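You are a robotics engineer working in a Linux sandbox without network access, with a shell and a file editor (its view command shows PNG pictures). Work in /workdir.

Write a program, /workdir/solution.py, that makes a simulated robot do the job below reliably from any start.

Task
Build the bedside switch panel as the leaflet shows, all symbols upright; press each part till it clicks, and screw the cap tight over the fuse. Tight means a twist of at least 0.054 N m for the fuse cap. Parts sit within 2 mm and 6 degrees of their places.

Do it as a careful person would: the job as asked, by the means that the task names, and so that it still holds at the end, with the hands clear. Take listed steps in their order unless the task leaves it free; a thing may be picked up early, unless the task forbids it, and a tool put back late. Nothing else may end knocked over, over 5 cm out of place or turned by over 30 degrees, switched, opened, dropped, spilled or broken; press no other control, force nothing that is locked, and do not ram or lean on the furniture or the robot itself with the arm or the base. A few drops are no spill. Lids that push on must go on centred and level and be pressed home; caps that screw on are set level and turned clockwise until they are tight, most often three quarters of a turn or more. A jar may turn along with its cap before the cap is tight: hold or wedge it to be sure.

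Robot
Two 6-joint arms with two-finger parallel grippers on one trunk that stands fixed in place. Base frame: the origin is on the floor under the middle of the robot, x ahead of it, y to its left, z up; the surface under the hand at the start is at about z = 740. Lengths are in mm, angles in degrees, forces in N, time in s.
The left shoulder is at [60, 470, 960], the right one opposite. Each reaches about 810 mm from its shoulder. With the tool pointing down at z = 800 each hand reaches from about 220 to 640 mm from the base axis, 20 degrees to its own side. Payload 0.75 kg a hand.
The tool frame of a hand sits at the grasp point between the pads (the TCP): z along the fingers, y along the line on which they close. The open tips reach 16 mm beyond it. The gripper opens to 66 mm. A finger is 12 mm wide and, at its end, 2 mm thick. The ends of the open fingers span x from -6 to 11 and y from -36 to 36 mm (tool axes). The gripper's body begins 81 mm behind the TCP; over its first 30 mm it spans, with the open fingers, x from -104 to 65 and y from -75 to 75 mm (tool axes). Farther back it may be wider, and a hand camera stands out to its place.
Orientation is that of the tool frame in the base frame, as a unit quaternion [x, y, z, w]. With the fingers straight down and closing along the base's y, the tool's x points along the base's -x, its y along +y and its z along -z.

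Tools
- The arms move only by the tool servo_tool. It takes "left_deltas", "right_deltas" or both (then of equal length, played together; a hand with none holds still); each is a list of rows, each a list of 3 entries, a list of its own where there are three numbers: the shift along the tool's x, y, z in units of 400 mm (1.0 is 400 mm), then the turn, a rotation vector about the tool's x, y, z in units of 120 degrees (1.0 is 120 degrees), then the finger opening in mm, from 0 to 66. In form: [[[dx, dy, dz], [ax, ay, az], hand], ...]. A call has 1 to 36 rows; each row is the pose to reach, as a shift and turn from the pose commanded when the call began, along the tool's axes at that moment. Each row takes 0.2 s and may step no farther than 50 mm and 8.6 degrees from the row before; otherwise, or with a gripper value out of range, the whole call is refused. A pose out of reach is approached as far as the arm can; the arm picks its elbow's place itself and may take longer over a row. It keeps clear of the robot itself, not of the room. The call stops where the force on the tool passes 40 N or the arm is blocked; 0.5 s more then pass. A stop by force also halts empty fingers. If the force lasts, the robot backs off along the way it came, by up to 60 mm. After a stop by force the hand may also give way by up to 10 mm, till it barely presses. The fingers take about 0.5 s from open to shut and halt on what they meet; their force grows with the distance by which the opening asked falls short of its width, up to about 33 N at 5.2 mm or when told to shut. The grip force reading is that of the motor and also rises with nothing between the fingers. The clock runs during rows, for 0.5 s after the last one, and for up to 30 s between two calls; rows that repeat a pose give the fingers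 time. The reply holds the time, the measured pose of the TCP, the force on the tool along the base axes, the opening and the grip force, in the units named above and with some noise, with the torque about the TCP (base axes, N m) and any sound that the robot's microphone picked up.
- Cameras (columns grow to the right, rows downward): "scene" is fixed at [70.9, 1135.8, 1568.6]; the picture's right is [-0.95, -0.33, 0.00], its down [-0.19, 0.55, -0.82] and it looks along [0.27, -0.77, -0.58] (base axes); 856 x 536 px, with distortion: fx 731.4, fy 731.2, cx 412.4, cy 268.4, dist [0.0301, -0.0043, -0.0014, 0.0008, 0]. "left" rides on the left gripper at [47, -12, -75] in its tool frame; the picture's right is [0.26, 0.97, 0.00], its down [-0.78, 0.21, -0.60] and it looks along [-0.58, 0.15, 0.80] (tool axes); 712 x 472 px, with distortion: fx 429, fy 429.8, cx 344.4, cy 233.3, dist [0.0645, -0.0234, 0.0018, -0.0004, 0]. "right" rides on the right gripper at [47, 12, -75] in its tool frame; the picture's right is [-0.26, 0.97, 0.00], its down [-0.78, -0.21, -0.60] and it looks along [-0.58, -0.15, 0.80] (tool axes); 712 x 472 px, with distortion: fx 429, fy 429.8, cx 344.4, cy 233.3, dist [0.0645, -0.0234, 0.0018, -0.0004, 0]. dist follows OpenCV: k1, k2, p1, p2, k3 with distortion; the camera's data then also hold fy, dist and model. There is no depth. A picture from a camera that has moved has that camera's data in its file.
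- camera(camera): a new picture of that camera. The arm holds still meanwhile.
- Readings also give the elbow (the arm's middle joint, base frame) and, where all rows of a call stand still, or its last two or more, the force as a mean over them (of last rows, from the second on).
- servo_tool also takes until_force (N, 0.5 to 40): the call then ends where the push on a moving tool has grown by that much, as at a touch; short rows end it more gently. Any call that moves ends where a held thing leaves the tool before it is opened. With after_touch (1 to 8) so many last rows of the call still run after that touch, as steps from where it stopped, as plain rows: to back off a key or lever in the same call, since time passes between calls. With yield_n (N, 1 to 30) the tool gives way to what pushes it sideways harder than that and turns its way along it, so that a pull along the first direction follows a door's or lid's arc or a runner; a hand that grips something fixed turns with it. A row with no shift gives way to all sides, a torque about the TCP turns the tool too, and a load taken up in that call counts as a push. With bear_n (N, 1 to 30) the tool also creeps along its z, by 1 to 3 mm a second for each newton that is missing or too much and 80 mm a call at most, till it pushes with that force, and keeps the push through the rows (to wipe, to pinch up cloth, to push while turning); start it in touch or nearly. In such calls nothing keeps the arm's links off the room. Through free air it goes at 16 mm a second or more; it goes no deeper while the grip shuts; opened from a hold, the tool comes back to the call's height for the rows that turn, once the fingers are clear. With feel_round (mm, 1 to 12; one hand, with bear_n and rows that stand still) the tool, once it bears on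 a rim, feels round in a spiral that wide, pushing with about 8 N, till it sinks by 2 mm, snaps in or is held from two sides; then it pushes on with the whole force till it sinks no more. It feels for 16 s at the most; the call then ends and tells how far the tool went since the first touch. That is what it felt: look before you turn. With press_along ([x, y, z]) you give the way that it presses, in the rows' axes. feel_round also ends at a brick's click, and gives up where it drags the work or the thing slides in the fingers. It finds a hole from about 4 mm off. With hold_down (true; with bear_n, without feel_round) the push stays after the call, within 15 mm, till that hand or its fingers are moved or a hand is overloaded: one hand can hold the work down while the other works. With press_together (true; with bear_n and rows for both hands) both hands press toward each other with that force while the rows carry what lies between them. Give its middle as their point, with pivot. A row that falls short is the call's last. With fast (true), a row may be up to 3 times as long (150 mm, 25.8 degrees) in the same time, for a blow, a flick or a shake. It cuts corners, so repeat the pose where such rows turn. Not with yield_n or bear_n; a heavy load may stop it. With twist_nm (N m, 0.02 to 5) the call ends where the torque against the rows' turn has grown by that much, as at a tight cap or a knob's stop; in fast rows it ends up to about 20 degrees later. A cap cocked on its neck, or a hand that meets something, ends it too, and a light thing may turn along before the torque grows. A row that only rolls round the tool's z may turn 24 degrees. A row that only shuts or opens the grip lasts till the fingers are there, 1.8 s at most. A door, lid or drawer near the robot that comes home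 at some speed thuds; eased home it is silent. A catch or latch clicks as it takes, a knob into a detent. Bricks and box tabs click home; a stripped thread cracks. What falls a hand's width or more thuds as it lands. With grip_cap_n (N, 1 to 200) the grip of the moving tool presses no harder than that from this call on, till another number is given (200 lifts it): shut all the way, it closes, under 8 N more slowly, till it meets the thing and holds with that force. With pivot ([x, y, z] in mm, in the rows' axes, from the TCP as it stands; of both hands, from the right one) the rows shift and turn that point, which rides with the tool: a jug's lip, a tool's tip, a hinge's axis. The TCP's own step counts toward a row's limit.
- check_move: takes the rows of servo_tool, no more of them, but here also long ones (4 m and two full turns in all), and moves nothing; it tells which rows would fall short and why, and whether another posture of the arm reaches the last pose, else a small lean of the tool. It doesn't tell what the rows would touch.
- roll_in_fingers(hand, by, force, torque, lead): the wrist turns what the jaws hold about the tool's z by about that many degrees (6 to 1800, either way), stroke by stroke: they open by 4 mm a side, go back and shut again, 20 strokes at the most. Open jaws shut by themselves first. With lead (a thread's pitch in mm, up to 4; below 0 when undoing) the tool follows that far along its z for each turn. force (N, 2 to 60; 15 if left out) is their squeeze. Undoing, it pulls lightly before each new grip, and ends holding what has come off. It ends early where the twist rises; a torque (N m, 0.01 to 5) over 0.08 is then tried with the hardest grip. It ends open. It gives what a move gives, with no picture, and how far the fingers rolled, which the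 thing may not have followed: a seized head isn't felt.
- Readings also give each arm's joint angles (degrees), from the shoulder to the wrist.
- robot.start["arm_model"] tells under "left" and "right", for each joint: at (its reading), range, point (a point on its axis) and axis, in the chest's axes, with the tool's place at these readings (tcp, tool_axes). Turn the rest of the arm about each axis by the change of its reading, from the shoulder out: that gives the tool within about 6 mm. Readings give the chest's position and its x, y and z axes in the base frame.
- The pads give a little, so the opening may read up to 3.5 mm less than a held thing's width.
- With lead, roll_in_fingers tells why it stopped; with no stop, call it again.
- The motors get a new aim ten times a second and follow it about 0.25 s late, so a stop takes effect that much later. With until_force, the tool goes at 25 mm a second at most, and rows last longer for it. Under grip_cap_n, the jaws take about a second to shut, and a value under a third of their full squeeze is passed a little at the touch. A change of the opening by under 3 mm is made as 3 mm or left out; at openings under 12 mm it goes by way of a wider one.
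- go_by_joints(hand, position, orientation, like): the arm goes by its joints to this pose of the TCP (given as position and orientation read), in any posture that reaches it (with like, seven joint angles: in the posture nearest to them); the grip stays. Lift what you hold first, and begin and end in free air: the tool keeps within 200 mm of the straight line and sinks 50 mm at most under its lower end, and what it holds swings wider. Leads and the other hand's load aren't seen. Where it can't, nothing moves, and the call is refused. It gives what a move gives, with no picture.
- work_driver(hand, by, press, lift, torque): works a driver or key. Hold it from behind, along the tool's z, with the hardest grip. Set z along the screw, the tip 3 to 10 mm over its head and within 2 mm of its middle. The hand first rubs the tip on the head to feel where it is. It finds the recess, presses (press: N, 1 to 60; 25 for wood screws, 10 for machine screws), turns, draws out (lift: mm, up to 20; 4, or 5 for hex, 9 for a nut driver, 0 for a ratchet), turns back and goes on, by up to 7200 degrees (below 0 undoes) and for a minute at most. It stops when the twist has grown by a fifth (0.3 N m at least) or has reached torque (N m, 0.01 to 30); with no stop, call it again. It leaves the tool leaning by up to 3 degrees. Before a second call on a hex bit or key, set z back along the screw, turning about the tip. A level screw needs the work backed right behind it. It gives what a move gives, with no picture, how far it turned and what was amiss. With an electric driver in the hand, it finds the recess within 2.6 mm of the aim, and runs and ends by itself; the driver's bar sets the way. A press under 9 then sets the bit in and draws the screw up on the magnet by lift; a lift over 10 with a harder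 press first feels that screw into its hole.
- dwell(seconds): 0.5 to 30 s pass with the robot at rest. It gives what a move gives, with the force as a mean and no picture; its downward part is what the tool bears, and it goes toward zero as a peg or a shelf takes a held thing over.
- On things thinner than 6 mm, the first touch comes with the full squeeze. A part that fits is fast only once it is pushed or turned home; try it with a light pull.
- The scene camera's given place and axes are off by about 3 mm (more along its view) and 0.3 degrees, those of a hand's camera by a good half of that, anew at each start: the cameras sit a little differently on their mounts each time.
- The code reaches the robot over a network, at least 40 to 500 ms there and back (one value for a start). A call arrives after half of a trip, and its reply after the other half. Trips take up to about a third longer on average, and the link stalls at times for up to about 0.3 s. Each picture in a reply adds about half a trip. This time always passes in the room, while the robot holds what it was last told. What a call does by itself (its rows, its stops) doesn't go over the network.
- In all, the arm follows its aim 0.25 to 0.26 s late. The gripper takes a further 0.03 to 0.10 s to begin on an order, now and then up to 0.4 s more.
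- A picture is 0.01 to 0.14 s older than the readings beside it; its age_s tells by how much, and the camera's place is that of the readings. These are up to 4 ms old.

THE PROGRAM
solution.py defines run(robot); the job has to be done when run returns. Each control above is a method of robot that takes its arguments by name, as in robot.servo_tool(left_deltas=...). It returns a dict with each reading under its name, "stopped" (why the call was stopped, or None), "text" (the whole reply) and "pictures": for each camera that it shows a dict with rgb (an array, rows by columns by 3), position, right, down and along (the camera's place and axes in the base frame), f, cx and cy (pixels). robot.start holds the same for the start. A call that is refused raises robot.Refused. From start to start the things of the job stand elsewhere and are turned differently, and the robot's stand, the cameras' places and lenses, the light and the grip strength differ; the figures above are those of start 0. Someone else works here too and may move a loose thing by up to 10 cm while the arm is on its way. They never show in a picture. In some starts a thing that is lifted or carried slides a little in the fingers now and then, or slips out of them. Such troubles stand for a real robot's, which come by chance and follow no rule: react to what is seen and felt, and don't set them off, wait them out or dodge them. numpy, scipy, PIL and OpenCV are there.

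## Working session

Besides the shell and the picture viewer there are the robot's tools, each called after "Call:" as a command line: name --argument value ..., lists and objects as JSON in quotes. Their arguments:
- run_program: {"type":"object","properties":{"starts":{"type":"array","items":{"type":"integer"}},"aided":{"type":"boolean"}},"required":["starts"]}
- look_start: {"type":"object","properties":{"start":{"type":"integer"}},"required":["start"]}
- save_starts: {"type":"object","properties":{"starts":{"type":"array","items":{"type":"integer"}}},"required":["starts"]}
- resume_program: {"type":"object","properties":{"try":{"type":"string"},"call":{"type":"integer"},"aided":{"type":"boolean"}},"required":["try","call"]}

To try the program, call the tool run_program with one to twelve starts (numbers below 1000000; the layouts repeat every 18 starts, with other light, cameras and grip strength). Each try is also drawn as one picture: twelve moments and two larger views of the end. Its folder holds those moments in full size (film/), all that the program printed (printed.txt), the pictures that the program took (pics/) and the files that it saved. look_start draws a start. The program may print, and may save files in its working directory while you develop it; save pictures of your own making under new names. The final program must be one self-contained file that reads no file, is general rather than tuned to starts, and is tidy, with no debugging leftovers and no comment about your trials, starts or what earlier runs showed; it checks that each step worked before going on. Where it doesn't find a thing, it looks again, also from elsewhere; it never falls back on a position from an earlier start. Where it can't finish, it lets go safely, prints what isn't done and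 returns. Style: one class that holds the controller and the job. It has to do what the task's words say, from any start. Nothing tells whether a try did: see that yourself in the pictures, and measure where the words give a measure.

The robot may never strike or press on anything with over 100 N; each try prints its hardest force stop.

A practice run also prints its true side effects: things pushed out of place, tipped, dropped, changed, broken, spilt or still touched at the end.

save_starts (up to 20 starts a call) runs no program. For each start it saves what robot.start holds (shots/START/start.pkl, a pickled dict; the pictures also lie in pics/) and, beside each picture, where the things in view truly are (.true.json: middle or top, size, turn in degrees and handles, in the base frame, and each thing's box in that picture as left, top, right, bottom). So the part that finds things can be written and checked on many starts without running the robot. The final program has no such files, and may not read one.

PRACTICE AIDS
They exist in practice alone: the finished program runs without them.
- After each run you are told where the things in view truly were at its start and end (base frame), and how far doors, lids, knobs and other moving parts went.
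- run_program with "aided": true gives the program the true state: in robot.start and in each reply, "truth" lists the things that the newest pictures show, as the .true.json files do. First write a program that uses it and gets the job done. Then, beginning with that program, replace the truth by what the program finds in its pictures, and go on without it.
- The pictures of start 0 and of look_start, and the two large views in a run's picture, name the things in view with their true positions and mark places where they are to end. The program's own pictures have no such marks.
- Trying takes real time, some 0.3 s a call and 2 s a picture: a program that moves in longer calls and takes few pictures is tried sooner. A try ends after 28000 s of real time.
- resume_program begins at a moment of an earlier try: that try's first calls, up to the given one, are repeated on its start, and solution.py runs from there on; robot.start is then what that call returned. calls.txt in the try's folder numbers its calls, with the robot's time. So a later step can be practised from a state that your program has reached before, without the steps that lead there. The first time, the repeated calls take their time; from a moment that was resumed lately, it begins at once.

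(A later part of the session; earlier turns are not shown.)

```bash
cd /workdir; cat src/d_0init.py src/d_motion.py src/e_look.py src/f_fit.py src/g_calibrate.py
```

```text
class PanelBuilder:
    """Controller and job."""

    def __init__(self, robot):
        self.robot, self.heard, self.random = robot, [], np.random.default_rng(0)
        self.arms = {hand: Record(errors=np.zeros(16), opening=66.0, held=None, parked=False) for hand in SIDE}
        self.note(robot.start)
        for hand, arm in self.arms.items():
            arm.mount = inv(arm.read) @ given_camera(robot.start['pictures'][hand])
            self.lose_aim(hand)
        self.panel, self.block = new_thing('base'), new_thing('block')
        self.parts = [new_thing(kind, seat) for kind, seat in LEAFLET]
        self.things = [self.panel, self.block, *self.parts]
        self.clutter = stamp([]) + 80  # how high unknown things may stand
        self.mat = stamp([]) > 0  # where things may be put down
        self.lane = stamp([]) > 0  # what has to stay free for the base to pass
        self.sightings = []  # of big parts, on which the arms are calibrated
        self.moored = False
        self.berth = None  # where the panel is to go, till it is there

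    def part(self, kind):
        return next(thing for thing in self.things if thing.kind == kind)

    # ------------------------------------------------------------ moving

    def note(self, reply):
        """Takes in the readings of a reply."""
        self.reply = reply
        self.heard += re.findall(r'heard: (.*)', reply['text'])
        for hand, arm in self.arms.items():
            pose = shift(*reply[hand + '_position'])
            pose[:3, :3] = Rotation.from_quat(reply[hand + '_orientation']).as_matrix()
            arm.read, arm.q = pose, inverse(hand, pose)
            arm.width, arm.force = reply[hand + '_gripper_width'], np.array(reply[hand + '_contact_force'])

    @staticmethod
    def other(hand):
        return 'left' if hand == 'right' else 'right'

    def tool(self, hand):
        arm = self.arms[hand]
        return true_tool(hand, arm.errors, arm.q)

    def angles(self, hand, pose):
        return read_angles(hand, self.arms[hand].errors, pose)

    def send(self, hand, aims, opening=None, **options):
        """Plays aims (poses as the robot reads them) in rows that it accepts. False if it was stopped."""
        arm = self.arms[hand]
        arm.opening = arm.opening if opening is None else float(opening)
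        poses = []
        for last, aim in zip([arm.aim] + aims, aims):
            poses += list(line(last, aim, 48, 8.3))
        while poses:
            now, poses = poses[:36], poses[36:]
            steps = to_vector(inv(arm.aim) @ np.array(now))
            rows = [[(step[:3] / 400).tolist(), (step[3:] / 120).tolist(), arm.opening] for step in steps]
            self.note(self.robot.servo_tool(**{hand + '_deltas': rows}, **options))
            arm.aim = now[-1]
            halted = self.reply['stopped'] or 'out of reach' in self.reply['text']
            if halted:
                self.lose_aim(hand)
            if arm.held and arm.width < 0.6 * arm.hold - 0.5:
                arm.held.pose, arm.held.fallen, arm.held = self.tool(hand) @ inv(arm.grip), True, None
                raise Setback('it slipped out of the fingers')
            if halted:
                return False
        return True

    def lose_aim(self, hand):
        """After a stop the robot's aim is about where the arm stands; the next moves will tell better."""
        arm = self.arms[hand]
        arm.aim, arm.doubt = arm.read, 1.0

    def follow(self, hand, path, opening=None, push=0.0, **options):
        """Moves through joint angles, leading each joint by its lag and by what a downward push bends it."""
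        arm = self.arms[hand]
        aims, before, q = [], arm.q, arm.q
        for goal in path:
            sag, band = joint_lag(goal)
            way = np.clip((goal - q) / 0.12, -1, 1)
            bend = JOINT_GIVE * (levers(hand, goal) @ (-push * Z)) if push else 0
            aims.append(forward(hand, goal + sag + band * way + bend))
            q = goal
        if not self.send(hand, aims, opening, **options):
            return False
        if push:
            arm.doubt = 1.0
        elif abs(arm.force[2]) < 12:
            aim = inverse(hand, arm.aim)
            gap = arm.q - (np.clip(before, aim - sag - band, aim - sag + band) if len(path) == 1 else q)
            arm.aim = forward(hand, aim + (arm.doubt if abs(gap).max() < 1 else 0.9) * gap)
            arm.doubt = max(0.3, arm.doubt * 0.65)
        return True

    def slide(self, hand, pose, opening=None, step=25, **options):
        """Moves the tool straight to a true pose."""
        path = self.angles(hand, line(self.tool(hand), pose, step))
        if np.isnan(path).any():
            raise Setback('that is out of reach')
        return self.follow(hand, path, opening, **options)

    def travel(self, hand, pose, opening=None, parking=False):
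        """Takes the tool to a true pose, over all that stands between, and no higher than need be."""
        arm, start = self.arms[hand], self.tool(hand)
        if not parking and not self.arms[self.other(hand)].parked:
            self.park(self.other(hand))
        arm.parked, heights = parking, self.terrain(arm.held).wide
        points = [BODY_POINTS, finger_points(arm.width), finger_points(arm.opening if opening is None else opening)]
        points = np.vstack(points + ([apply(inv(arm.grip), foot_points(arm.held.shape))] if arm.held else []))
        mid = between(start, pose, 0.5)[:3, 3]
        inward = tool_at(shoulder(hand) + 400 * unit((mid - shoulder(hand)) * [1, 1, 0]) - 60 * Z, 180)
        for via, level in product(([], [inward]), TABLE + np.arange(0, 200, 15)):
            stops = [shift(z=max(0, level - end[2, 3])) @ end for end in [start, *via, pose]]
            way = np.vstack([self.sweep(hand, *pair) for pair in zip(stops, stops[1:])])
            if (self.room(hand, way) > -4).all() and lowest(way, points, heights).min() > 4:
                break
        else:
            raise Setback('there is no free way')
        path = [line(start, stops[0], 20), way, line(stops[-1], pose, 15)]
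        path = [leg for leg, last in zip(path, (start, None, stops[-1])) if last is None or apart(last, leg[-1])[0] > 1]
        if not self.follow(hand, self.angles(hand, np.vstack(path)), opening):
            raise Setback('the arm was stopped on its way')

    def sweep(self, hand, start, goal):
        """Poses from one to another with all joints turning evenly and the height changing evenly."""
        ends, errors = self.angles(hand, np.array([start, goal])), self.arms[hand].errors
        if np.isnan(ends).any():
            return goal[None] * np.nan
        way = forward(hand, np.linspace(*ends, 21))
        distance, angle = apart(way[:-1], way[1:])
        count = int(20 * max(distance.max() / 36, angle.max() / 7.6)) + 2
        way = true_tool(hand, errors, np.linspace(*ends, count))
        way[:, 2, 3] = np.linspace(start[2, 3], goal[2, 3], count)
        return way[1:]

    def park(self, hand):
        """Takes a hand out of the way of the other."""
        self.travel(hand, tool_at([330, SIDE[hand] * 520, 980], 180), 66, parking=True)

    def settle(self, hand, pose, within=1.0, tries=4, **options):
        """Slides to a pose and corrects till the fingertips are that near it."""
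        for _ in range(tries):
            if not self.slide(hand, pose, **options):
                return False
            miss = (self.tool(hand) - pose) @ [0, 0, TIP, 1]
            if norm(miss[:3] * [1, 1, 0.7]) < within:
                break
        return True

    def fingers(self, hand, opening, **options):
        """Sets the fingers and waits for them."""
        self.send(hand, [self.arms[hand].aim] * 3, opening, **options)
        return self.arms[hand].width

    # ------------------------------------------------------------ pictures

    def camera(self, picture):
        """True pose of the camera that took a picture."""
        if picture.hand not in self.arms:
            return picture.given
        arm = self.arms[picture.hand]
        return true_tool(picture.hand, arm.errors, picture.q) @ arm.mount @ from_vector(arm.errors[10:])

    def snap(self, hand):
        return self.develop(hand, self.robot.camera(camera=hand)['pictures'][hand])

    def develop(self, hand, shot):
        """A picture freed of distortion, with a mask of what the fingers leave to be seen."""
        lens = np.array([[shot['f'], 0, shot['cx']], [0, shot['fy'], shot['cy']], [0, 0, 1]])
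        rgb = cv2.undistort(np.float32(shot['rgb']) + 1, lens, np.array(shot['dist']))
        tone = tones(rgb)
        picture = Record(hand=hand, lens=lens, rgb=blur(rgb, 0.6), tone=tone, given=given_camera(shot))
        picture.likes = cache(lambda colour: cv2.dilate(likeness(tone, colour), np.ones((3, 3))))
        mask = np.float32(rgb[..., 0] > 0.99)
        if hand in self.arms:
            arm = self.arms[hand]
            picture.q = inverse(hand, picture.given @ inv(arm.mount))
            for solid, side in product(FINGER, (-1, 1)):
                corners = project(picture, arm.mount @ from_vector(arm.errors[10:]),
                                  (solid + (arm.width / 2 - 1.5) * Y) * [1, side, 1])
                cv2.fillConvexPoly(mask, cv2.convexHull(np.int32(corners)), 0)
        picture.mask = cv2.erode(mask, np.ones((9, 9)), borderValue=0)
        return picture

    def look(self, hand, point, distance, bearing=None, lean=-10):
        """A picture of a point from about this distance, bearing and lean; None if the arm can't take one."""
        arm = self.arms[hand]
        bearings, leans = (grid.ravel() for grid in np.meshgrid(np.arange(0, 360, 15), np.arange(-30, 31, 10)))
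        sight = apply(arm.mount, np.array([0, -0.25, 0.97]) * distance)[0]
        poses = tool_at(point, bearings, leans) @ shift(*(TIP * Z - sight))
        cost = self.effort(hand, poses, 66, self.terrain(), 20) + abs(leans - lean) / 30
        cost += abs(self.angles(hand, poses) - arm.q).sum(-1) / 300 if bearing is None \
            else abs(wrap(bearings - bearing)) / 40
        if not np.isfinite(cost).any():
            return None
        self.travel(hand, poses[np.nanargmin(cost)], 66)
        return self.snap(hand)

    def survey(self, hand, skew=0):
        """Pictures of a hand's half of the table."""
        side = SIDE[hand]
        pictures = [self.look(hand, [x, side * y, TABLE], 340, 180 + side * (skew - (470 - y) / 12)) for x, y in SURVEY]
        return [picture for picture in pictures if picture]

    def views(self, hand, point, distance, turns):
        """Pictures of a point from several sides, given as turns from the way that the arm comes, and leans."""
        way = shoulder(hand) - point
        pictures = [self.look(hand, point, distance, np.degrees(np.arctan2(way[1], way[0])) + angle, lean)
                    for angle, lean in turns]
        return [picture for picture in pictures if picture]

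    # ------------------------------------------------------------ fitting shapes to edges

    def seen_edges(self, picture, camera, thing, pose, others=()):
        """Indices of the edge points of a thing that nothing known hides from the camera."""
        shape = thing.shape
        ways = unit((inv(pose) @ camera)[:3, 3] - shape.points)
        facing = np.einsum('nfk,nk->nf', shape.faces, ways) > 0.03
        rounded = (shape.faces[:, 0] * shape.faces[:, 1]).sum(-1) > 0.6
        index = np.nonzero((~rounded | (facing[:, 0] != facing[:, 1]))
                           & shows(picture, project(picture, camera, apply(pose, shape.points))))[0]
        for planes, place in [(shape.planes, pose)] + [(other.shape.planes, other.pose) for other in others]:
            move = inv(place) @ pose
            hits = cast(planes, apply(move, shape.points[index]), ways[index] @ move[:3, :3].T, 0.15)
            index = index[np.isinf(hits).all(1)]
        return index

    def match_edges(self, picture, camera, shape, pose, index, reach):
        """For edge points: how a small move of the thing shifts each across its edge, how far off the picture has
        that edge (pixels), and how distinct it is there."""
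        points = apply(pose, shape.points[index])
        at = project(picture, camera, points)
        along = unit(project(picture, camera, points + 0.1 * shape.along[index] @ pose[:3, :3].T) - at)
        across = along @ [[0, 1], [-1, 0]]
        rates = np.stack([((project(picture, camera, points + 0.01 * axis) - at) * across).sum(-1) / 0.01
                          for axis in (X, Y, Z)], -1)
        rates = np.c_[rates, np.radians(np.cross(points - pose[:3, 3], rates))]
        steps = np.arange(-int(2.5 * reach) - 3, int(2.5 * reach) + 3.1, 0.5)
        profile = sum(sample(picture.rgb, at[:, None] + steps[:, None] * across[:, None] + k * along[:, None])
                      for k in (-2, 0, 2)) / 3
        slope = norm(profile[:, 2:] - profile[:, :-2], axis=-1)
        low, peak, high, steps = slope[:, :-2], slope[:, 1:-1], slope[:, 2:], steps[2:-2]
        merit = (peak > low) * (peak >= high) * peak / (peak + 8) * np.exp(-0.3 * (steps / reach) ** 2)
        best = np.arange(len(at)), merit.argmax(1)
        low, peak, high = low[best], peak[best], high[best]
        offset = steps[best[1]] + np.clip(0.25 * (low - high) / np.minimum(low - 2 * peak + high, -1e-6), -1, 1)
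        return rates, offset, (merit[best] > 0) * peak ** 2 / (peak ** 2 + 36)

    def fit(self, thing, pictures, freedom=FLAT, pose=None, others=(), reach=5.0):
        """Shifts and turns a thing's shape onto its edges in pictures. freedom: the spread allowed along and about
        x, y and z. Gives the pose, the share of edges met, their number and the fit's stiffness."""
        pose = start = thing.pose if pose is None else pose
        cameras, stiff = [self.camera(picture) for picture in pictures], np.diag(1 / np.square(freedom))
        for count, reach in enumerate(np.geomspace(reach, 1, 9)):
            if count in (0, 5):
                seen = [self.seen_edges(p, c, thing, pose, others) for p, c in zip(pictures, cameras)]
            parts = [self.match_edges(p, c, thing.shape, pose, index, reach)
                     for p, c, index in zip(pictures, cameras, seen) if len(index)]
            if not parts:
                return Record(pose=start, share=0.0, count=0, stiff=stiff)
            rates, offset, weight = (np.concatenate(part) for part in zip(*parts))
            gone = np.r_[pose[:3, 3] - start[:3, 3], to_vector(pose @ inv(start))[3:]]
            step = np.zeros(6)
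            for _ in range(4):
                pull = rates.T * weight / (1 + ((offset - rates @ step) / (0.6 * reach)) ** 2) / (2 * reach ** 2)
                step = np.linalg.solve(pull @ rates + stiff, pull @ offset - stiff @ gone)
            pose = shift(*pose[:3, 3]) @ from_vector(step) @ shift(*-pose[:3, 3]) @ pose
        return Record(pose=pose, share=(weight * (abs(offset) < 1.2)).mean(), count=len(weight), stiff=pull @ rates)

    # ------------------------------------------------------------ calibration

    def sight(self, picture, thing, pose):
        """How a big part lies before a camera, if its edges show that well."""
        fit = self.fit(thing, [picture], FREE, pose, reach=7)
        fit = self.fit(thing, [picture], FREE, fit.pose, reach=2.5)
        if fit.share < 0.5 or fit.count < 0.2 * len(thing.shape.points):
            return []
        spread = 4 * inv(fit.stiff + 1e-3 * np.eye(6)) + np.diag([0.3] * 3 + [0.07] * 3) ** 2
        return [Record(hand=picture.hand, q=picture.q, thing=thing, seen=inv(self.camera(picture)) @ fit.pose,
                       weight=inv(np.linalg.cholesky(spread)))]

    def calibrate(self, sightings):
        """Sets the arms' errors and the big parts' places so that the sightings agree. Gives each one's misfit."""
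        things = list({id(sighting.thing): sighting.thing for sighting in sightings}.values())

        def misfits(values):
            for arm, errors in zip(self.arms.values(), values[:32].reshape(2, 16)):
                arm.errors = errors * ERROR_SPREAD
            for thing, (x, y, yaw) in zip(things, values[32:].reshape(-1, 3)):
                thing.pose = shift(x, y, TABLE) @ turn('z', yaw)
            seen = np.array([self.camera(s) @ s.seen for s in sightings])
            held = np.array([s.thing.pose for s in sightings])
            gaps = np.c_[(seen - held)[:, :3, 3], to_vector(seen @ inv(held))[:, 3:]]
            gaps = np.einsum('nij,nj->ni', [s.weight for s in sightings], gaps)
            sizes = norm(gaps, axis=1, keepdims=True) + 1e-6
            return np.r_[(gaps * np.sqrt(np.log1p((sizes / limit) ** 2)) * limit / sizes).ravel(), values[:32]]

        values = np.concatenate([arm.errors / ERROR_SPREAD for arm in self.arms.values()]
                                + [[*thing.pose[:2, 3], heading(thing.pose)] for thing in things])
        for limit in (30, 4):
            values = least_squares(misfits, values, method='lm', ftol=1e-3).x
        return norm(misfits(values)[:-32].reshape(-1, 6), axis=1)

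    def calibrate_by(self, pictures, things, rough=False):
        """Calibrates on the big parts in these pictures; rough if the cameras may still be degrees off.
        Gives the sightings that agree and their share."""
        sightings = []
        for picture, thing in product(pictures, things):
            if len(self.seen_edges(picture, self.camera(picture), thing, thing.pose)) > 0.2 * len(thing.shape.points):
                poses = [thing.pose]
                if rough:
                    yaws = heading(thing.pose) + np.arange(-9, 10, 3)
                    poses = [pose for _, pose in self.search(thing, [picture], square(centre(thing), 50), yaws=yaws)]
                sightings += self.sight(picture, thing, poses[0]) if poses else []
        if not sightings:
            raise Setback('the big parts are not to be seen')
        misfits = self.calibrate(sightings + self.sightings)
        good = [sighting for sighting, misfit in zip(sightings, misfits) if misfit < 4]
        return good, len(good) / len(sightings)

    def keep(self, sightings):
        """Keeps sightings for later calibrations, each tied to its part as that lies now."""
        places = {id(sighting.thing): Record(pose=sighting.thing.pose) for sighting in sightings}
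        for sighting in sightings:
            sighting.thing = places[id(sighting.thing)]
        self.sightings += sightings
```

```bash
cd /workdir; cat src/h_search.py src/i_map.py src/j_plan.py
```

```text
    # ------------------------------------------------------------ finding things by their colours

    def flatten(self, picture, image, xs, ys, height):
        """An image that belongs to a picture, as it falls on a level grid."""
        grid = np.array([[0, xs[1] - xs[0], xs[0]], [ys[1] - ys[0], 0, ys[0]], [0, 0, TABLE + height], [0, 0, 1]])
        return cv2.warpPerspective(image, picture.lens @ inv(self.camera(picture))[:3] @ grid, (len(ys), len(xs)),
                                   flags=cv2.INTER_LINEAR | cv2.WARP_INVERSE_MAP)

    def covered(self, picture, things):
        """Mask of the pixels that these things cover."""
        mask, camera = np.zeros_like(picture.mask), self.camera(picture)
        for thing in things:
            corners = apply(thing.pose, thing.shape.corners)
            if apply(inv(camera), corners)[:, 2].min() > 10:
                cv2.fillConvexPoly(mask, cv2.convexHull(np.int32(project(picture, camera, corners))), 1)
        return mask

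    def search(self, thing, pictures, region, others=(), odd=False, yaws=None):
        """Likely poses of a part in a region (x from, x to, y from, y to) as (score, pose), best first."""
        kind, shape = thing.kind, thing.shape
        step = np.clip(shape.radius / 10, 1.2, 4)
        half = int((shape.radius + 10) / step)
        span = np.arange(-half, half + 1) * step
        xs, ys = (np.arange(low + span[0], high - span[0], step) for low, high in (region[:2], region[2:]))
        pictures = [p for p in pictures if self.flatten(p, p.mask, xs[::4], ys[::4], 0).any()]
        masks = [p.mask * (1 - self.covered(p, [o for o in others if o.kind not in FLOORS])) for p in pictures]
        floors = [self.covered(p, [o for o in others if o.kind in FLOORS]) for p in pictures]

        @cache
        def layer(colour, height):
            total, seen = np.full((2, len(xs), len(ys)), 0.01, np.float32) * np.float32([0.3, 1])[:, None, None]
            for picture, mask, floor in zip(pictures, masks, floors):
                likes = picture.likes(colour)
                if colour == 'mat' and floor.any():
                    likes = np.maximum(likes, floor * np.max([picture.likes(c) for c in ('gold', 'wood', 'slate')], 0))
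                total += self.flatten(picture, mask * likes, xs, ys, height)
                seen += self.flatten(picture, mask, xs, ys, height)
            return total / seen

        def share(group, angle):
            spin = cv2.getRotationMatrix2D((half, half), float(angle), 1)
            return sum(cv2.filter2D(image, -1, cv2.warpAffine(np.float32(spots), spin, spots.shape))
                       for spots, image in group)[half:-half, half:-half]

        found = []
        for rest, lift in product(rests(thing, odd), (0, 10) if kind in ROUND or odd and kind in MODULES else (0,)):
            heights, solids = top_view(shape, rest, span, span)
            colours, levels = np.array([colour for colour, _ in shape.solids])[solids], np.round(heights / 5) * 5 + lift
            ring = abs(ndimage.distance_transform_edt(heights < 0) * step - 6) < 3.5
            groups = [[(ring / ring.sum(), np.maximum(layer('mat', lift), layer('mat', levels.max())))]]
            for colour in set(colours[heights > 0]):
                own = (colours == colour) & (heights > 0)
                spots = [own & (levels == level) for level in set(levels[own])]
                spots = [spot for spot in spots if spot.sum() > 0.15 * own.sum()]
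                groups.append([(spot / np.sum(spots), layer(colour, levels[spot][0])) for spot in spots])
            angles = np.arange(0, 360, 4 if shape.radius > 50 else 10) if yaws is None else yaws
            angles = angles[:1] if kind in ROUND and rest[2, 2] > 0.99 else angles
            scores = np.array([np.prod([share(group, angle) + 0.15 for group in groups], 0) for angle in angles])
            best = scores.max(0) ** (1 / len(groups)) - 0.15
            for i, j in zip(*np.nonzero((best > 0.33) & (best == ndimage.maximum_filter(best, half)))):
                place = shift(xs[half + i], ys[half + j], TABLE + lift) @ turn('z', angles[scores[:, i, j].argmax()])
                trial = Record(shape=shape, pose=place @ rest)
                borne = not lift or any(other.kind in FLOORS and inside(place[:3, 3], other, 5) for other in others)
                if borne and not any(overlap(trial, other) for other in others if other.shape.radius > shape.radius / 2):
                    found.append((best[i, j], trial.pose))
        return sorted(found, key=lambda item: -item[0])

    def others(self, thing, pose=None):
        """The other loose things whose places are known; with a pose, only those near it."""
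        return [other for other in self.things if other is not thing and other.pose is not None and not other.fitted
                and (thing is not self.block or other.kind != 'fuse')
                and (pose is None or norm(centre(other) - pose[:3, 3]) < 40 + thing.shape.radius + other.shape.radius)]

    def fit_near(self, thing, pictures, pose):
        """Fits a lying thing near a pose; a big one, whose parallel edges can mislead, from several beginnings."""
        others = self.others(thing, pose)
        best = self.fit(thing, pictures, FLAT, pose, others, reach=6)
        for x, y, yaw in sorted(product((0, -9, 9), (0, -9, 9), (0, -6, 6)), key=norm)[1:]:
            if best.share > 0.8 or thing.shape.radius < 50 or len(pictures) > 3:
                break
            fit = self.fit(thing, pictures, FLAT, pose @ shift(x, y) @ turn('z', yaw), others, reach=7)
            best = max(best, fit, key=lambda fit: fit.share * min(fit.count, 100))
        return best

    def find(self, thing, pictures, region, odd=False):
        """Gives a thing the pose that colours and edges speak for most. False if none is good enough."""
        if thing.kind == 'fuse' and not thing.fallen:
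            return self.find(self.block, pictures, np.add(region, (-50, 50, -50, 50))) and self.find_fuse(pictures)
        trials = []
        for score, pose in self.search(thing, pictures, region, self.others(thing), odd)[:12]:
            if trials and max(merit for merit, _ in trials) > score + 1.7:
                break
            fit = self.fit_near(thing, pictures, pose)
            if fit.count > 10 and fit.share > 0.45:
                trials.append((score + 2 * fit.share, fit.pose))
        if trials:
            thing.pose, thing.known = max(trials, key=lambda trial: trial[0])[1], False
        return bool(trials)

    def find_fuse(self, pictures):
        """Tells at which end of its block the fuse stands."""
        fuse = self.part('fuse')
        fit = max((self.fit(fuse, pictures, FLAT * [0.03, 0.03, 1, 1, 1, 0.001], self.block.pose @ shift(0, y, 4),
                            [self.block], reach=3) for y in (-44, 44)), key=lambda fit: fit.share * (fit.count > 10))
        if fit.share > 0.22:
            fuse.pose = fit.pose
        return fit.share > 0.22

    def read_face(self, thing, picture):
        """Tells by its marks which part a thing is and which way round it lies, if the picture shows that."""
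        camera, readings = self.camera(picture), []
        alike = next(group for group in (NARROW, WIDE, [thing.kind]) if thing.kind in group)
        flips = [shift(*thing.shape.middle) @ turn('y', angle) @ shift(*-thing.shape.middle) for angle in (0, 180)] \
            if thing.kind in ROUND else turn('z', np.arange(0, 360, 90 if thing.kind in WIDE else 180))
        for twin, pose in product([part for part in self.parts if part.kind in alike and not part.fitted],
                                  thing.pose @ np.array(flips)):
            way, size, places = MARKS[twin.kind]
            places, outward = np.array(places), -1 if thing.kind in ROUND else 1
            disc = prism([*circle(0.45 * size), *circle(0.85 * size)], 0)
            face = prism([*circle(5.5), *circle(7.5)], 0) if thing.kind in ROUND \
                else box(np.linspace(-7, 7, 5), np.linspace(-18, 18, 13), places[:1, 2])
            pixels = [project(picture, camera, apply(pose, points)) for points in (face, np.vstack(places[:, None] + disc))]
            if outward * unit(camera[:3, 3] - pose[:3, 3]) @ pose[:3, 2] > 0.3 and shows(picture, pixels[1]).all():
                plain = np.median(sample(picture.tone, pixels[0][None])[0, shows(picture, pixels[0])], 0)
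                stand_out = (sample(picture.tone, pixels[1][None])[0].mean(0) - plain) @ way
                colour = twin.shape.solids[-1][0]
                suits = likeness(np.r_[plain[:2] * [1, 1], TONES[colour][3]], colour) > 0.03
                readings.append((stand_out * suits + 1e-6 * (twin is thing), twin, pose))
        if not readings:
            return
        value, twin, pose = max(readings, key=lambda reading: reading[0])
        if thing.kind in ROUND:
            thing.pose, thing.known = pose if value > 0.2 else pose @ flips[1], True
        elif len(readings) > 1 and value > max(0.05, 2 * max(v for v, t, p in readings if t.kind == twin.kind
                                                            and not np.allclose(p, pose))):
            thing.pose, thing.known, thing.checked = twin.pose, twin.known, twin.checked
            twin.pose, twin.known, twin.checked = pose, True, True

    # ------------------------------------------------------------ free room and reach

    def carve(self, pictures):
        """Lowers the bound on the height of unknown things wherever a picture sees past it to the table."""
        known = self.others(None)
        for picture in pictures:
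            mat = np.maximum(picture.likes('mat') > 0.3, cv2.dilate(self.covered(picture, known), np.ones((9, 9))))
            mat = cv2.morphologyEx(np.float32(mat), cv2.MORPH_CLOSE, np.ones((5, 5))) * picture.mask
            table = cv2.morphologyEx(np.maximum(mat, picture.likes('white') > 0.2), cv2.MORPH_CLOSE, np.ones((15, 15)))
            self.mat |= self.flatten(picture, mat, MAP_X, MAP_Y, 0) > 0.5
            for height in range(0, 80, 8):
                free = self.flatten(picture, mat, MAP_X, MAP_Y, height) > 0.5
                free |= (self.flatten(picture, table * picture.mask, MAP_X, MAP_Y, height) > 0.5) & (MAP_Y > 250)
                self.clutter[free] = np.minimum(self.clutter[free], height)
        self.clutter[MAP_X < 260] = 0

    def terrain(self, without=None):
        """Maps of how high things stand: as they are, and spread by a finger's and by a hand's margin."""
        leaflet = np.float32(np.clip(2.5 * (MAP_X - 750), 0, 300))[:, None]
        heights = np.maximum(np.maximum(self.clutter, leaflet), stamp(self.others(without)))
        return Record(heights=heights, near=spread(heights, 5), wide=spread(heights, 20))

    def room(self, hand, poses):
        """By how many degrees the joints stay within their range at these poses; below zero where they can't."""
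        q = self.angles(hand, poses)
        room = np.nan_to_num(np.minimum(q - JOINT_RANGE[0], JOINT_RANGE[1] - q).min(-1), nan=-99)
        ends = apply(poses, np.array([[0, 0, 0], [0, 0, -WRIST], [-104, 0, -96]])) - shoulder(hand)
        return np.where((norm(ends[..., :2], axis=-1) > [205, 185, 130]).all(-1), room, -99)

    def effort(self, hand, poses, openings=None, terrain=None, margin=0.0):
        """How awkward each tool pose is for an arm: inf if it is out of reach or, given a terrain, blocked."""
        lean = np.degrees(np.arccos(np.clip(-poses[..., 2, 2], -1, 1)))
        cost = np.where(lean < 50, (lean / 70) ** 2, np.inf)
        if terrain:
            for opening in np.unique(openings):
                some = np.isfinite(cost) & (openings == opening)
                body = lowest(poses[some], BODY_POINTS, terrain.wide) - margin
                tight, near = (lowest(poses[some], finger_points(opening), heights) - margin
                               for heights in (terrain.heights, terrain.near))
                cost[some] += np.where((body > 6) & (tight > 1), np.exp(-body.clip(0) / 12) + 0.6 * (near < 1), np.inf)
        some = np.isfinite(cost)
        room = np.minimum(self.room(hand, poses[some]), self.room(hand, shift(z=50) @ poses[some]) + 3)
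        cost[some] += np.where(room > 2, 1.5 * np.exp(-room.clip(0) / 9), np.inf)
        return cost

    # ------------------------------------------------------------ planning

    def seats(self, thing, panel):
        """The poses in which a part sits right on the panel."""
        spins = {'cover': (0, 180)}.get(thing.kind, range(0, 360, 15) if thing.kind in ROUND else (0,))
        return panel[..., None, :, :] @ thing.seat @ turn('z', np.array(spins))

    def fitting_efforts(self, thing, ways, panel):
        """The effort of fitting a part, for each hand and grip."""
        poses = self.seats(thing, panel)[..., None, :, :] @ ways.poses[ways.fits]
        efforts = np.full((2, *panel.shape[:-2], len(ways.fits)), np.inf)
        efforts[..., ways.fits] = [2 * self.effort(hand, poses).min(-2) for hand in SIDE]
        return efforts

    def grip_efforts(self, thing, ways, poses, terrain):
        """The effort of taking or leaving a thing at each pose, for each hand and grip."""
        tools = poses[:, None] @ ways.poses
        level = abs(tools[..., 2, 1]) < 0.2
        openings = np.broadcast_to(np.minimum(ways.widths + 15, 66), level.shape)
        efforts = np.full((2, *level.shape), np.inf)
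        efforts[:, level] = [1 + self.effort(hand, tools[level], openings[level], terrain) for hand in SIDE]
        return efforts + norm(ways.poses[:, :2, 3], axis=-1) / 60 * (thing.kind in PLATES)

    def places(self, thing, terrain):
        """Poses in which a thing can be put down on the mat, and what speaks against each."""
        blocked = (terrain.heights > 0) | ~self.mat | self.lane
        gaps = ndimage.distance_transform_edt(~blocked) * 2.5
        spots = np.array(list(product(np.arange(280, 660, 15), np.arange(-590, 600, 15), [TABLE])))
        spots = spots[gaps[cells(spots)] > np.ptp(thing.shape.corners, axis=0)[:2].min() / 2 + 12]
        goal = (self.panel.pose if self.berth is None else self.berth)[:3, 3]
        detour = (norm(spots - centre(thing), axis=1) + 0.5 * norm(spots - goal, axis=1)) / 600
        detour += 0.6 * np.exp(-(gaps[cells(spots)] - thing.shape.radius).clip(0) / 15)
        chosen = []
        for index in np.argsort(detour):
            if len(chosen) < 50 and all(norm(spots[index] - spots[k]) > 14 + len(chosen) for k in chosen):
                chosen.append(index)
        tilts = [0] + {'knob': [-90, 90], 'cap': [-90, 90]}.get(thing.kind, [-86, 86] * (thing.kind in MODULES))
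        turns = np.array([turn('z', yaw) @ resting(thing.shape, turn('y', tilt))
                          for yaw in range(0, 360, 20) for tilt in tilts])
        poses = (shift(*spots[chosen].T)[:, None] @ turns).reshape(-1, 4, 4)
        free = gaps[cells(apply(poses, foot_points(thing.shape)))].min(-1) > 10
        rolls = (abs(poses[:, 2, 2]) < 0.5) * (1.0 if thing.kind in ROUND else 0.1)
        return poses[free], (np.repeat(detour[chosen], len(turns)) + rolls)[free]

    def plan(self, thing, aside=False):
        """The next grip on a part, and where to put it down with it (None: it can be fitted with that grip)."""
        ways, terrain = grips(thing.kind), self.terrain(thing)
        if thing.kind in ROUND:
            thing.pose = thing.pose @ turn('z', np.degrees(np.arctan2(thing.pose[2, 1], thing.pose[2, 0])))
        taking = self.grip_efforts(thing, ways, thing.pose[None], terrain)[:, 0]
        holding = self.fitting_efforts(thing, ways, self.panel.pose if self.berth is None else self.berth)
        total, spot = taking + holding, None
        if aside or total.min() > 3.2:
            poses, drawback = self.places(thing, terrain)
            efforts = self.grip_efforts(thing, ways, poses, terrain)
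            for _ in range(3):
                onward = efforts + (drawback + (efforts + holding[:, None]).min((0, 2)).clip(max=30))[:, None]
                holding = np.minimum(holding, onward.min(1, initial=np.inf))
            if len(poses) and (aside or (taking + onward.min(1)).min() < total.min()):
                total, spot = taking + onward.min(1), poses[onward.argmin(1)]
        if not np.isfinite(total.min()) or aside and spot is None:
            raise Setback('there is no way to take it')
        side, way = np.unravel_index(total.argmin(), total.shape)
        return Record(hand=list(SIDE)[side], grip=ways.poses[way], width=ways.widths[way],
                      spot=None if spot is None else spot[side, way])

    def crossings(self, poses, blocked):
        """How many points round the foot of the base lie on the blocked part of a map, at each pose."""
        foot = self.panel.shape.points[self.panel.shape.points[:, 2] < 1] * [1.08, 1.1, 1]
        return blocked[cells(apply(poses, foot))].sum(-1)

    def berth_efforts(self, berths):
        """The effort of fitting all parts with the base at each of these poses."""
        cost = np.zeros(len(berths))
        for thing in [thing for thing in self.parts if not thing.fitted]:
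            ways = grips(thing.kind)
            ways.fits &= thing.kind not in ROUND or abs(ways.poses[:, 1, 1] - 1) < 1e-6
            efforts = self.fitting_efforts(thing, ways, berths).min(-1)
            right = int(thing.kind == 'fuse' or thing.pose is not None and thing.pose[1, 3] < 0)
            cost += np.minimum(efforts[right], efforts[1 - right] + (30 if thing.kind in ('fuse', *PLATES) else 2.5))
        return cost

    def choose_berth(self):
        """A place for the base at which both arms reach all seats, with little in the way."""
        turned = wrap(-90 - heading(self.panel.pose)) * np.array([0, 0.5, 1])
        berths = np.array([shift(x, y, TABLE) @ turn('z', heading(self.panel.pose) + angle)
                           for x, y, angle in product(range(350, 460, 15), range(-60, 140, 15), turned)])
        distance, angle = apart(self.panel.pose, berths)
        cost = self.berth_efforts(berths) + distance / 150 + angle / 40
        fixed = (self.clutter > 8) | ~self.mat | (stamp([t for t in self.others(None) if t.kind in FLOORS]) > 0)
        small = np.array([centre(thing) for thing in self.others(None) if thing.kind in SMALL])
        for index in np.nonzero(np.isfinite(cost))[0]:
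            way = np.array([between(self.panel.pose, berths[index], share) for share in np.linspace(0.2, 1, 5)])
            swept = (abs(apply(inv(way), small.reshape(-1, 3))[..., :2]) < (140, 118)).all(-1).any(0)
            cost[index] += 0.7 * (self.crossings(way, fixed).sum() + swept.sum())
        return berths[cost.argmin()]
```

```bash
cd /workdir; cat src/k_handle.py src/l_job.py
```

```text
    # ------------------------------------------------------------ handling

    def observe(self, thing, pictures):
        """Updates a thing's pose from pictures taken near it. False if it isn't there."""
        if thing.kind == 'fuse' and not thing.fallen:
            return self.observe(self.block, pictures) and self.find_fuse(pictures)
        fit = self.fit_near(thing, pictures, thing.pose)
        if (thing.checked or thing.shape.radius > 50) and fit.share > 0.68 and fit.count > 20:
            thing.pose = fit.pose
        elif not self.find(thing, pictures, square(centre(thing), 20 + thing.shape.radius / 5), thing.fallen):
            return False
        self.clutter[spread(stamp([thing]), 12) > 0] = 0
        thing.checked = True
        if thing.kind in MARKS:
            self.read_face(thing, pictures[-1])
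        return True

    def nearer_hand(self, point):
        return min(SIDE, key=lambda hand: norm(point - shoulder(hand)))

    def inspect(self, thing, hand=None, turns=((-35, -10), (35, -20))):
        """Looks at a thing from near by."""
        pictures = self.views(hand or self.nearer_hand(centre(thing)), centre(thing), 150 + thing.shape.radius, turns)
        return bool(pictures) and self.observe(thing, pictures)

    def relocate(self, thing):
        """Looks for a thing round where it last was, then all over the table."""
        last, thing.pose, thing.checked = thing.pose, None, False
        if last is not None:
            point = np.r_[last[:2, 3], TABLE + 15]
            pictures = self.views(self.nearer_hand(point), point, 300, ((-45, -15), (0, -25), (45, -15)))
            if self.find(thing, pictures, square(point, 150), thing.fallen) and self.inspect(thing):
                return
        for skew in (25, -25):
            pictures = self.survey('left', skew) + self.survey('right', skew)
            if self.find(thing, pictures, AREA, thing.fallen) and self.inspect(thing):
                return
        thing.pose = None
        raise Setback('it is nowhere to be seen')

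    def peer(self, thing, hand, tool):
        """Takes the hand to where it sees what it is about to grip."""
        target = tool[:3, 3] + 12 * tool[:3, 2]
        poses = np.array([shift(*target) @ shift(*-tool[:3, 3]) @ tool @ shift(x=back, z=-away)
                          for away in (72, 90, 110, 135) for back in (12, -5)])
        fine = np.isfinite(self.effort(hand, poses, 66, self.terrain(), 8))
        self.travel(hand, poses[fine.argmax()] if fine.any() else shift(z=55) @ tool, 66)
        return self.snap(hand)

    def take(self, thing, choose):
        """Grips a thing as a plan has it, after a last look. Gives the plan."""
        plan = choose()
        for _ in range(4):
            hand, tool = plan.hand, thing.pose @ plan.grip
            if not self.observe(thing, [self.peer(thing, hand, tool)]):
                self.relocate(thing)
                plan = choose()
                continue
            if thing.pose is None:
                self.relocate(thing)
            plan = choose()
            if plan.spot is None and thing.kind in MODULES and not thing.known:
                self.inspect(thing, hand, [(self.random.uniform(-80, 80), self.random.choice([-25, 0, 15]))])
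                continue
            distance, angle = apart(tool, thing.pose @ plan.grip)
            if plan.hand == hand and distance < 25 and angle < 32:
                break
        else:
            raise Setback('it could not be made out')
        arm, tool = self.arms[hand], thing.pose @ plan.grip
        self.settle(hand, shift(z=14) @ tool @ shift(z=-14), 1.2, 2, opening=min(plan.width + 15, 66))
        if self.settle(hand, tool, 1.0, 3, step=6) and abs(self.fingers(hand, 0) - plan.width + 1) < 3.5:
            arm.held, arm.hold, arm.grip = thing, arm.width, inv(thing.pose) @ self.tool(hand)
            arm.grip = arm.grip @ shift(y=(inv(arm.grip) @ plan.grip)[1, 3])
            return plan
        self.release(hand, plan.width + 15)
        thing.checked = False
        raise Setback('the fingers missed it')

    def release(self, hand, opening=None, lift=45):
        """Opens the fingers and lifts the hand."""
        arm = self.arms[hand]
        arm.held = None
        self.fingers(hand, min(66, arm.width + 12 if opening is None else opening))
        self.slide(hand, shift(z=lift) @ self.tool(hand), step=15)

    def check_hold(self, hand):
        """Looks how the held part sits in the fingers. Gives the picture."""
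        arm, picture = self.arms[hand], self.snap(hand)
        thing, tool = arm.held, self.tool(hand)
        thing.pose = tool @ inv(arm.grip)
        fit = self.fit(thing, [picture], HELD, reach=7)
        if fit.share < 0.6:
            slips = [shift(x=x, z=z + 12) @ turn('y', angle) @ shift(z=-12)
                     for x, z, angle in product((-4, 0, 4), (0, 4), (-24, -12, 0, 12, 24))]
            fit = max([fit] + [self.fit(thing, [picture], HELD, tool @ slip @ inv(arm.grip)) for slip in slips],
                      key=lambda fit: fit.share)
        if fit.share > 0.45 and fit.count > 20:
            thing.pose, arm.grip = fit.pose, inv(fit.pose) @ tool
        return picture

    def put(self, hand, pose):
        """Sets the held part down at a pose on the table."""
        arm = self.arms[hand]
        thing = arm.held
        self.travel(hand, shift(z=22) @ pose @ arm.grip)
        self.check_hold(hand)
        tool = pose @ arm.grip
        tool[2, 3] += max(0, 0.5 - lowest(tool, finger_points(arm.width), stamp([])))
        self.settle(hand, shift(z=6) @ tool, 1.5, 2, step=10)
        self.slide(hand, tool, step=3)
        thing.pose = shift(*(self.tool(hand) - tool)[:2, 3]) @ pose
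        self.release(hand)

    def put_away(self, hand):
        """Sets the held part down wherever that can be done with the grip that it has."""
        arm = self.arms[hand]
        terrain = self.terrain(arm.held)
        poses, drawback = self.places(arm.held, terrain)
        ways = Record(poses=arm.grip[None], widths=np.array([arm.width]))
        cost = self.grip_efforts(arm.held, ways, poses, terrain)[list(SIDE).index(hand), :, 0] + drawback
        if not np.isfinite(cost).any():
            raise Setback('there is no place for it')
        self.put(hand, poses[cost.argmin()])

    def set_aside(self, thing):
        plan = self.take(thing, lambda: self.plan(thing, aside=True))
        self.put(plan.hand, plan.spot)

    def plan_drag(self):
        """The grip on a wall of the base from which a straight pull, which lets it swing, ends nearest to its berth."""
        ways, terrain = grips('base'), self.terrain(self.panel)
        points = ways.poses[:, :3, 3] * [1, 1, 0]
        way = [np.tile(self.panel.pose, (len(points), 1, 1))]
        pull = (apply(self.berth, points) - apply(self.panel.pose, points)) / 24
        for _ in range(24):
            lever = np.einsum('nij,nj->ni', way[-1][:, :3, :3], points)
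            swing = np.degrees(np.cross(lever, pull)[:, 2] / (BASE_SWING ** 2 + norm(lever, axis=1) ** 2))
            way.append(shift(*pull.T) @ way[-1] @ shift(*points.T) @ turn('z', swing) @ shift(*-points.T))
        way = np.array(way)
        tools = way @ ways.poses
        cost = apart(way[-1], self.berth)[1] / 5 + 0.1 * self.crossings(way[::4], terrain.heights > 0).sum(0)
        cost = cost + [self.effort(hand, tools[::12], 19, terrain).sum(0) for hand in SIDE]
        side, index = np.unravel_index(cost.argmin(), cost.shape)
        if not np.isfinite(cost.min()):
            raise Setback('no hand reaches the base')
        return Record(hand=list(SIDE)[side], grip=ways.poses[index], width=4, spot=way[1:, index])

    def clear_lane(self):
        """Sets aside the small parts that the base would run into."""
        for _ in self.parts:
            way = self.plan_drag().spot
            way = [Record(shape=self.panel.shape, pose=pose) for pose in (*way[::2], *line(way[-1], self.berth, 15, 5))]
            self.lane |= spread(stamp(way), 12) > 0
            blocking = [thing for thing in self.others(self.panel)
                        if thing.kind in SMALL and self.lane[stamp([thing]) > 0].any()]
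            if not blocking:
                break
            self.set_aside(max(blocking, key=lambda thing: abs(centre(thing)[1])))

    def bring_base(self):
        """Pulls the base to where both hands can work on it."""
        if self.panel.pose is None:
            self.relocate(self.panel)
        if self.berth is None:
            self.berth = self.choose_berth()
        for _ in range(5):
            self.clear_lane()
            plan = self.take(self.panel, self.plan_drag)
            hand, grip = plan.hand, self.arms[plan.hand].grip
            self.follow(hand, self.angles(hand, plan.spot @ grip))
            self.settle(hand, plan.spot[-1] @ grip, 3, 2)
            self.panel.pose, self.panel.checked = plan.spot[-1], False
            self.release(hand)
            if not self.inspect(self.panel, hand):
                self.relocate(self.panel)
            distance, angle = apart(self.panel.pose, self.berth)
            efforts = self.berth_efforts(np.array([self.panel.pose, self.berth]))
            if distance < 25 and angle < 15 and efforts[0] < efforts[1] + 1.5:
                break
        else:
            raise Setback('it does not come to its place')
        pictures = [picture for hand in (hand, self.other(hand)) for distance, angle, lean in PANEL_VIEWS
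                    for picture in self.views(hand, centre(self.panel), distance, [(angle, lean)])]
        good, share = self.calibrate_by(pictures, [self.panel])
        if share < 0.6:
            raise Setback('the pictures of it do not agree')
        self.keep(good)
        self.berth, self.moored, self.lane[:] = None, True, False

    # ------------------------------------------------------------ fitting the parts

    def aim_at_seat(self, hand, seat):
        """The tool's pose with the held part in its seat, by one picture of both."""
        arm = self.arms[hand]
        picture = self.check_hold(hand)
        fit = self.fit(self.panel, [picture], NEAR, others=[arm.held], reach=7)
        if fit.count < 60:
            return self.panel.pose @ seat @ arm.grip
        if fit.share < 0.5:
            self.panel.checked = False
            raise Setback('the panel is not as it was')
        self.panel.pose = shift(*fit.pose[:2, 3], TABLE) @ turn('z', heading(fit.pose))
        return fit.pose @ seat @ arm.grip

    def short_of(self, hand, tool):
        """How far the fingertips are above where they would be with the tool at this pose."""
        return ((self.tool(hand) - tool) @ [0, 0, TIP, 1])[2]

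    def enter(self, hand, seat):
        """Lowers the held part into the mouth of its seat, anew if it catches. Gives the tool's pose for the seat."""
        arm = self.arms[hand]
        hover, *stages, inside = STAGES.get(arm.held.kind, STAGES['module'])
        self.travel(hand, shift(z=hover) @ self.panel.pose @ seat @ arm.grip)
        for x, y in ((0, 0), (0, 0), (1, 0), (-1, 0), (0, 1), (0, -1), (1, 1), (-1, -1)):
            self.heard.clear()
            tool = self.aim_at_seat(hand, seat @ shift(x, y))
            for height in stages:
                if not self.settle(hand, shift(z=height) @ tool, 0.6, 4, step=4) \
                        or self.short_of(hand, tool) > height + 3:
                    break
            else:
                self.slide(hand, shift(z=inside) @ tool, step=2.5, push=0.1)
                if self.short_of(hand, tool) < inside + 3.5:
                    return tool
            self.slide(hand, shift(z=hover - self.short_of(hand, tool)) @ self.tool(hand), step=10)
        raise Setback('it does not go in')

    def press(self, hand, tool, limit):
        """Presses down toward a pose, harder and harder up to a force, till something clicks. True if it did."""
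        for push in range(2, 60, 7):
            if self.heard or not self.slide(hand, tool, push=push, step=4):
                break
            if not 0.4 * push - 4 < self.arms[hand].force[2] < limit:
                break
        self.slide(hand, self.tool(hand), push=0.1)
        return bool(self.heard)

    def press_on(self, hand, point):
        """Presses on a point of the panel with the fingers shut. True if something clicked."""
        bearings, leans = (grid.ravel() for grid in np.meshgrid(np.arange(0, 360, 15), (-15, 0, 15, 25)))
        poses = tool_at(apply(self.panel.pose, np.array(point))[0], bearings, leans) @ shift(x=-2.5)
        cost = self.effort(hand, poses) + abs(self.angles(hand, poses) - self.arms[hand].q).sum(-1) / 300
        tool = poses[np.nanargmin(cost)]
        self.travel(hand, shift(z=22) @ tool)
        self.fingers(hand, 0)
        self.settle(hand, shift(z=10) @ tool, 1.2, 2, step=7)
        clicked = self.press(hand, tool, 40)
        self.slide(hand, shift(z=35) @ tool, step=15)
        return clicked

    def insert(self, thing, hand):
        """Fits the held part."""
        arm = self.arms[hand]
        seats = self.seats(thing, np.eye(4))
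        poses = self.panel.pose @ seats @ arm.grip
        seat = seats[np.nanargmin(self.effort(hand, poses) + abs(self.angles(hand, poses) - arm.q).sum(-1) / 1000)]
        tool = self.enter(hand, seat)
        clicked = self.press(hand, tool, 29)
        self.release(hand, arm.width + 10)
        thing.pose = self.panel.pose @ seat
        if not clicked and not self.press_on(hand, apply(seat, np.array([0, 0, thing.shape.corners[:, 2].max()]))[0]):
            raise Setback('it does not click')
        self.join(thing, seat)

    def join(self, thing, seat):
        """From now on the part is one with the panel."""
        thing.fitted = True
        added = [(colour, apply(seat, solid)) for colour, solid in thing.shape.solids]
        self.panel.shape = make_shape(*self.panel.shape.solids, *added, step=4)

    def install(self, thing):
        """Takes a part from where it lies to its seat, changing the grip on the table as often as need be."""
        if thing.pose is None:
            self.relocate(thing)
        for other in self.others(thing) if thing.kind in PLATES else []:
            if other.shape.radius < 50 and inside(centre(other), thing, 5):
                self.set_aside(other)
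        for _ in range(5):
            plan = self.take(thing, lambda: self.plan(thing))
            if plan.spot is None:
                return self.insert(thing, plan.hand)
            self.put(plan.hand, plan.spot)
        raise Setback('no grip leads to its seat')

    # ------------------------------------------------------------ the job

    def prepare(self):
        """Surveys the table, calibrates both arms on the big parts and finds the small ones."""
        big = [self.panel, self.part('frame'), self.part('cover')]
        pictures = self.survey('right') + self.survey('left')
        for thing in big:
            found = self.search(thing, pictures, (380, 700, -560, 560))
            if not found:
                raise Setback(f'the {thing.kind} is not to be seen')
            thing.pose = found[0][1]
        self.calibrate_by(pictures, big, rough=True)
        for hand, plate in (('left', big[1]), ('right', big[2])):
            pictures += self.views(hand, centre(plate), 235, ((-75, -10), (-25, 15), (25, -30), (75, -10)))
            pictures += self.views(hand, centre(self.panel), 270, ((0, -10),))
        for _ in range(2):
            good, share = self.calibrate_by(pictures, big)
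        if share < 0.75 or min(sum(sighting.hand == hand for sighting in good) for hand in SIDE) < 6:
            raise Setback('the pictures do not agree')
        for kind in ('fuse', 'privacy', 'cooling', 'housekeeping', 'holder', *WIDE, 'light', 'lamp', 'charger', 'knob', 'cap'):
            for thing in self.things:
                if thing.kind == kind:
                    self.find(thing, pictures, AREA)
        for thing, picture in product(self.parts, pictures):
            if thing.kind in WIDE and thing.pose is not None and not thing.known:
                self.read_face(thing, picture)
        for thing in self.parts:
            thing.known = thing.checked = False
        for thing in big:
            thing.checked = True
        self.carve(pictures)
        self.keep(good)

    def attempt(self, what, step, *arguments, tries=5):
        """Does a step, starting it again after a setback. False if it never worked."""
        for _ in range(tries):
            try:
                step(*arguments)
                return True
            except Setback as setback:
                print(f'{what}: {setback}')
                self.recover()
        return False

    def recover(self):
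        """Empties the hands."""
        for hand, arm in self.arms.items():
            if arm.held:
                self.put_away(hand)

    def run(self):
        ready = bool(self.sightings) or self.attempt('survey', self.prepare, tries=3)
        ready = ready and (self.moored or self.attempt('base', self.bring_base))
        for thing in self.parts:
            ready = ready and (thing.fitted or self.attempt(thing.kind, self.install, thing))
        for hand in SIDE:
            self.park(hand)
        left = [thing.kind for thing in self.parts if not thing.fitted]
        print('Not fitted: ' + ', '.join(left) if left else 'The panel is built.')


def run(robot):
    PanelBuilder(robot).run()
```

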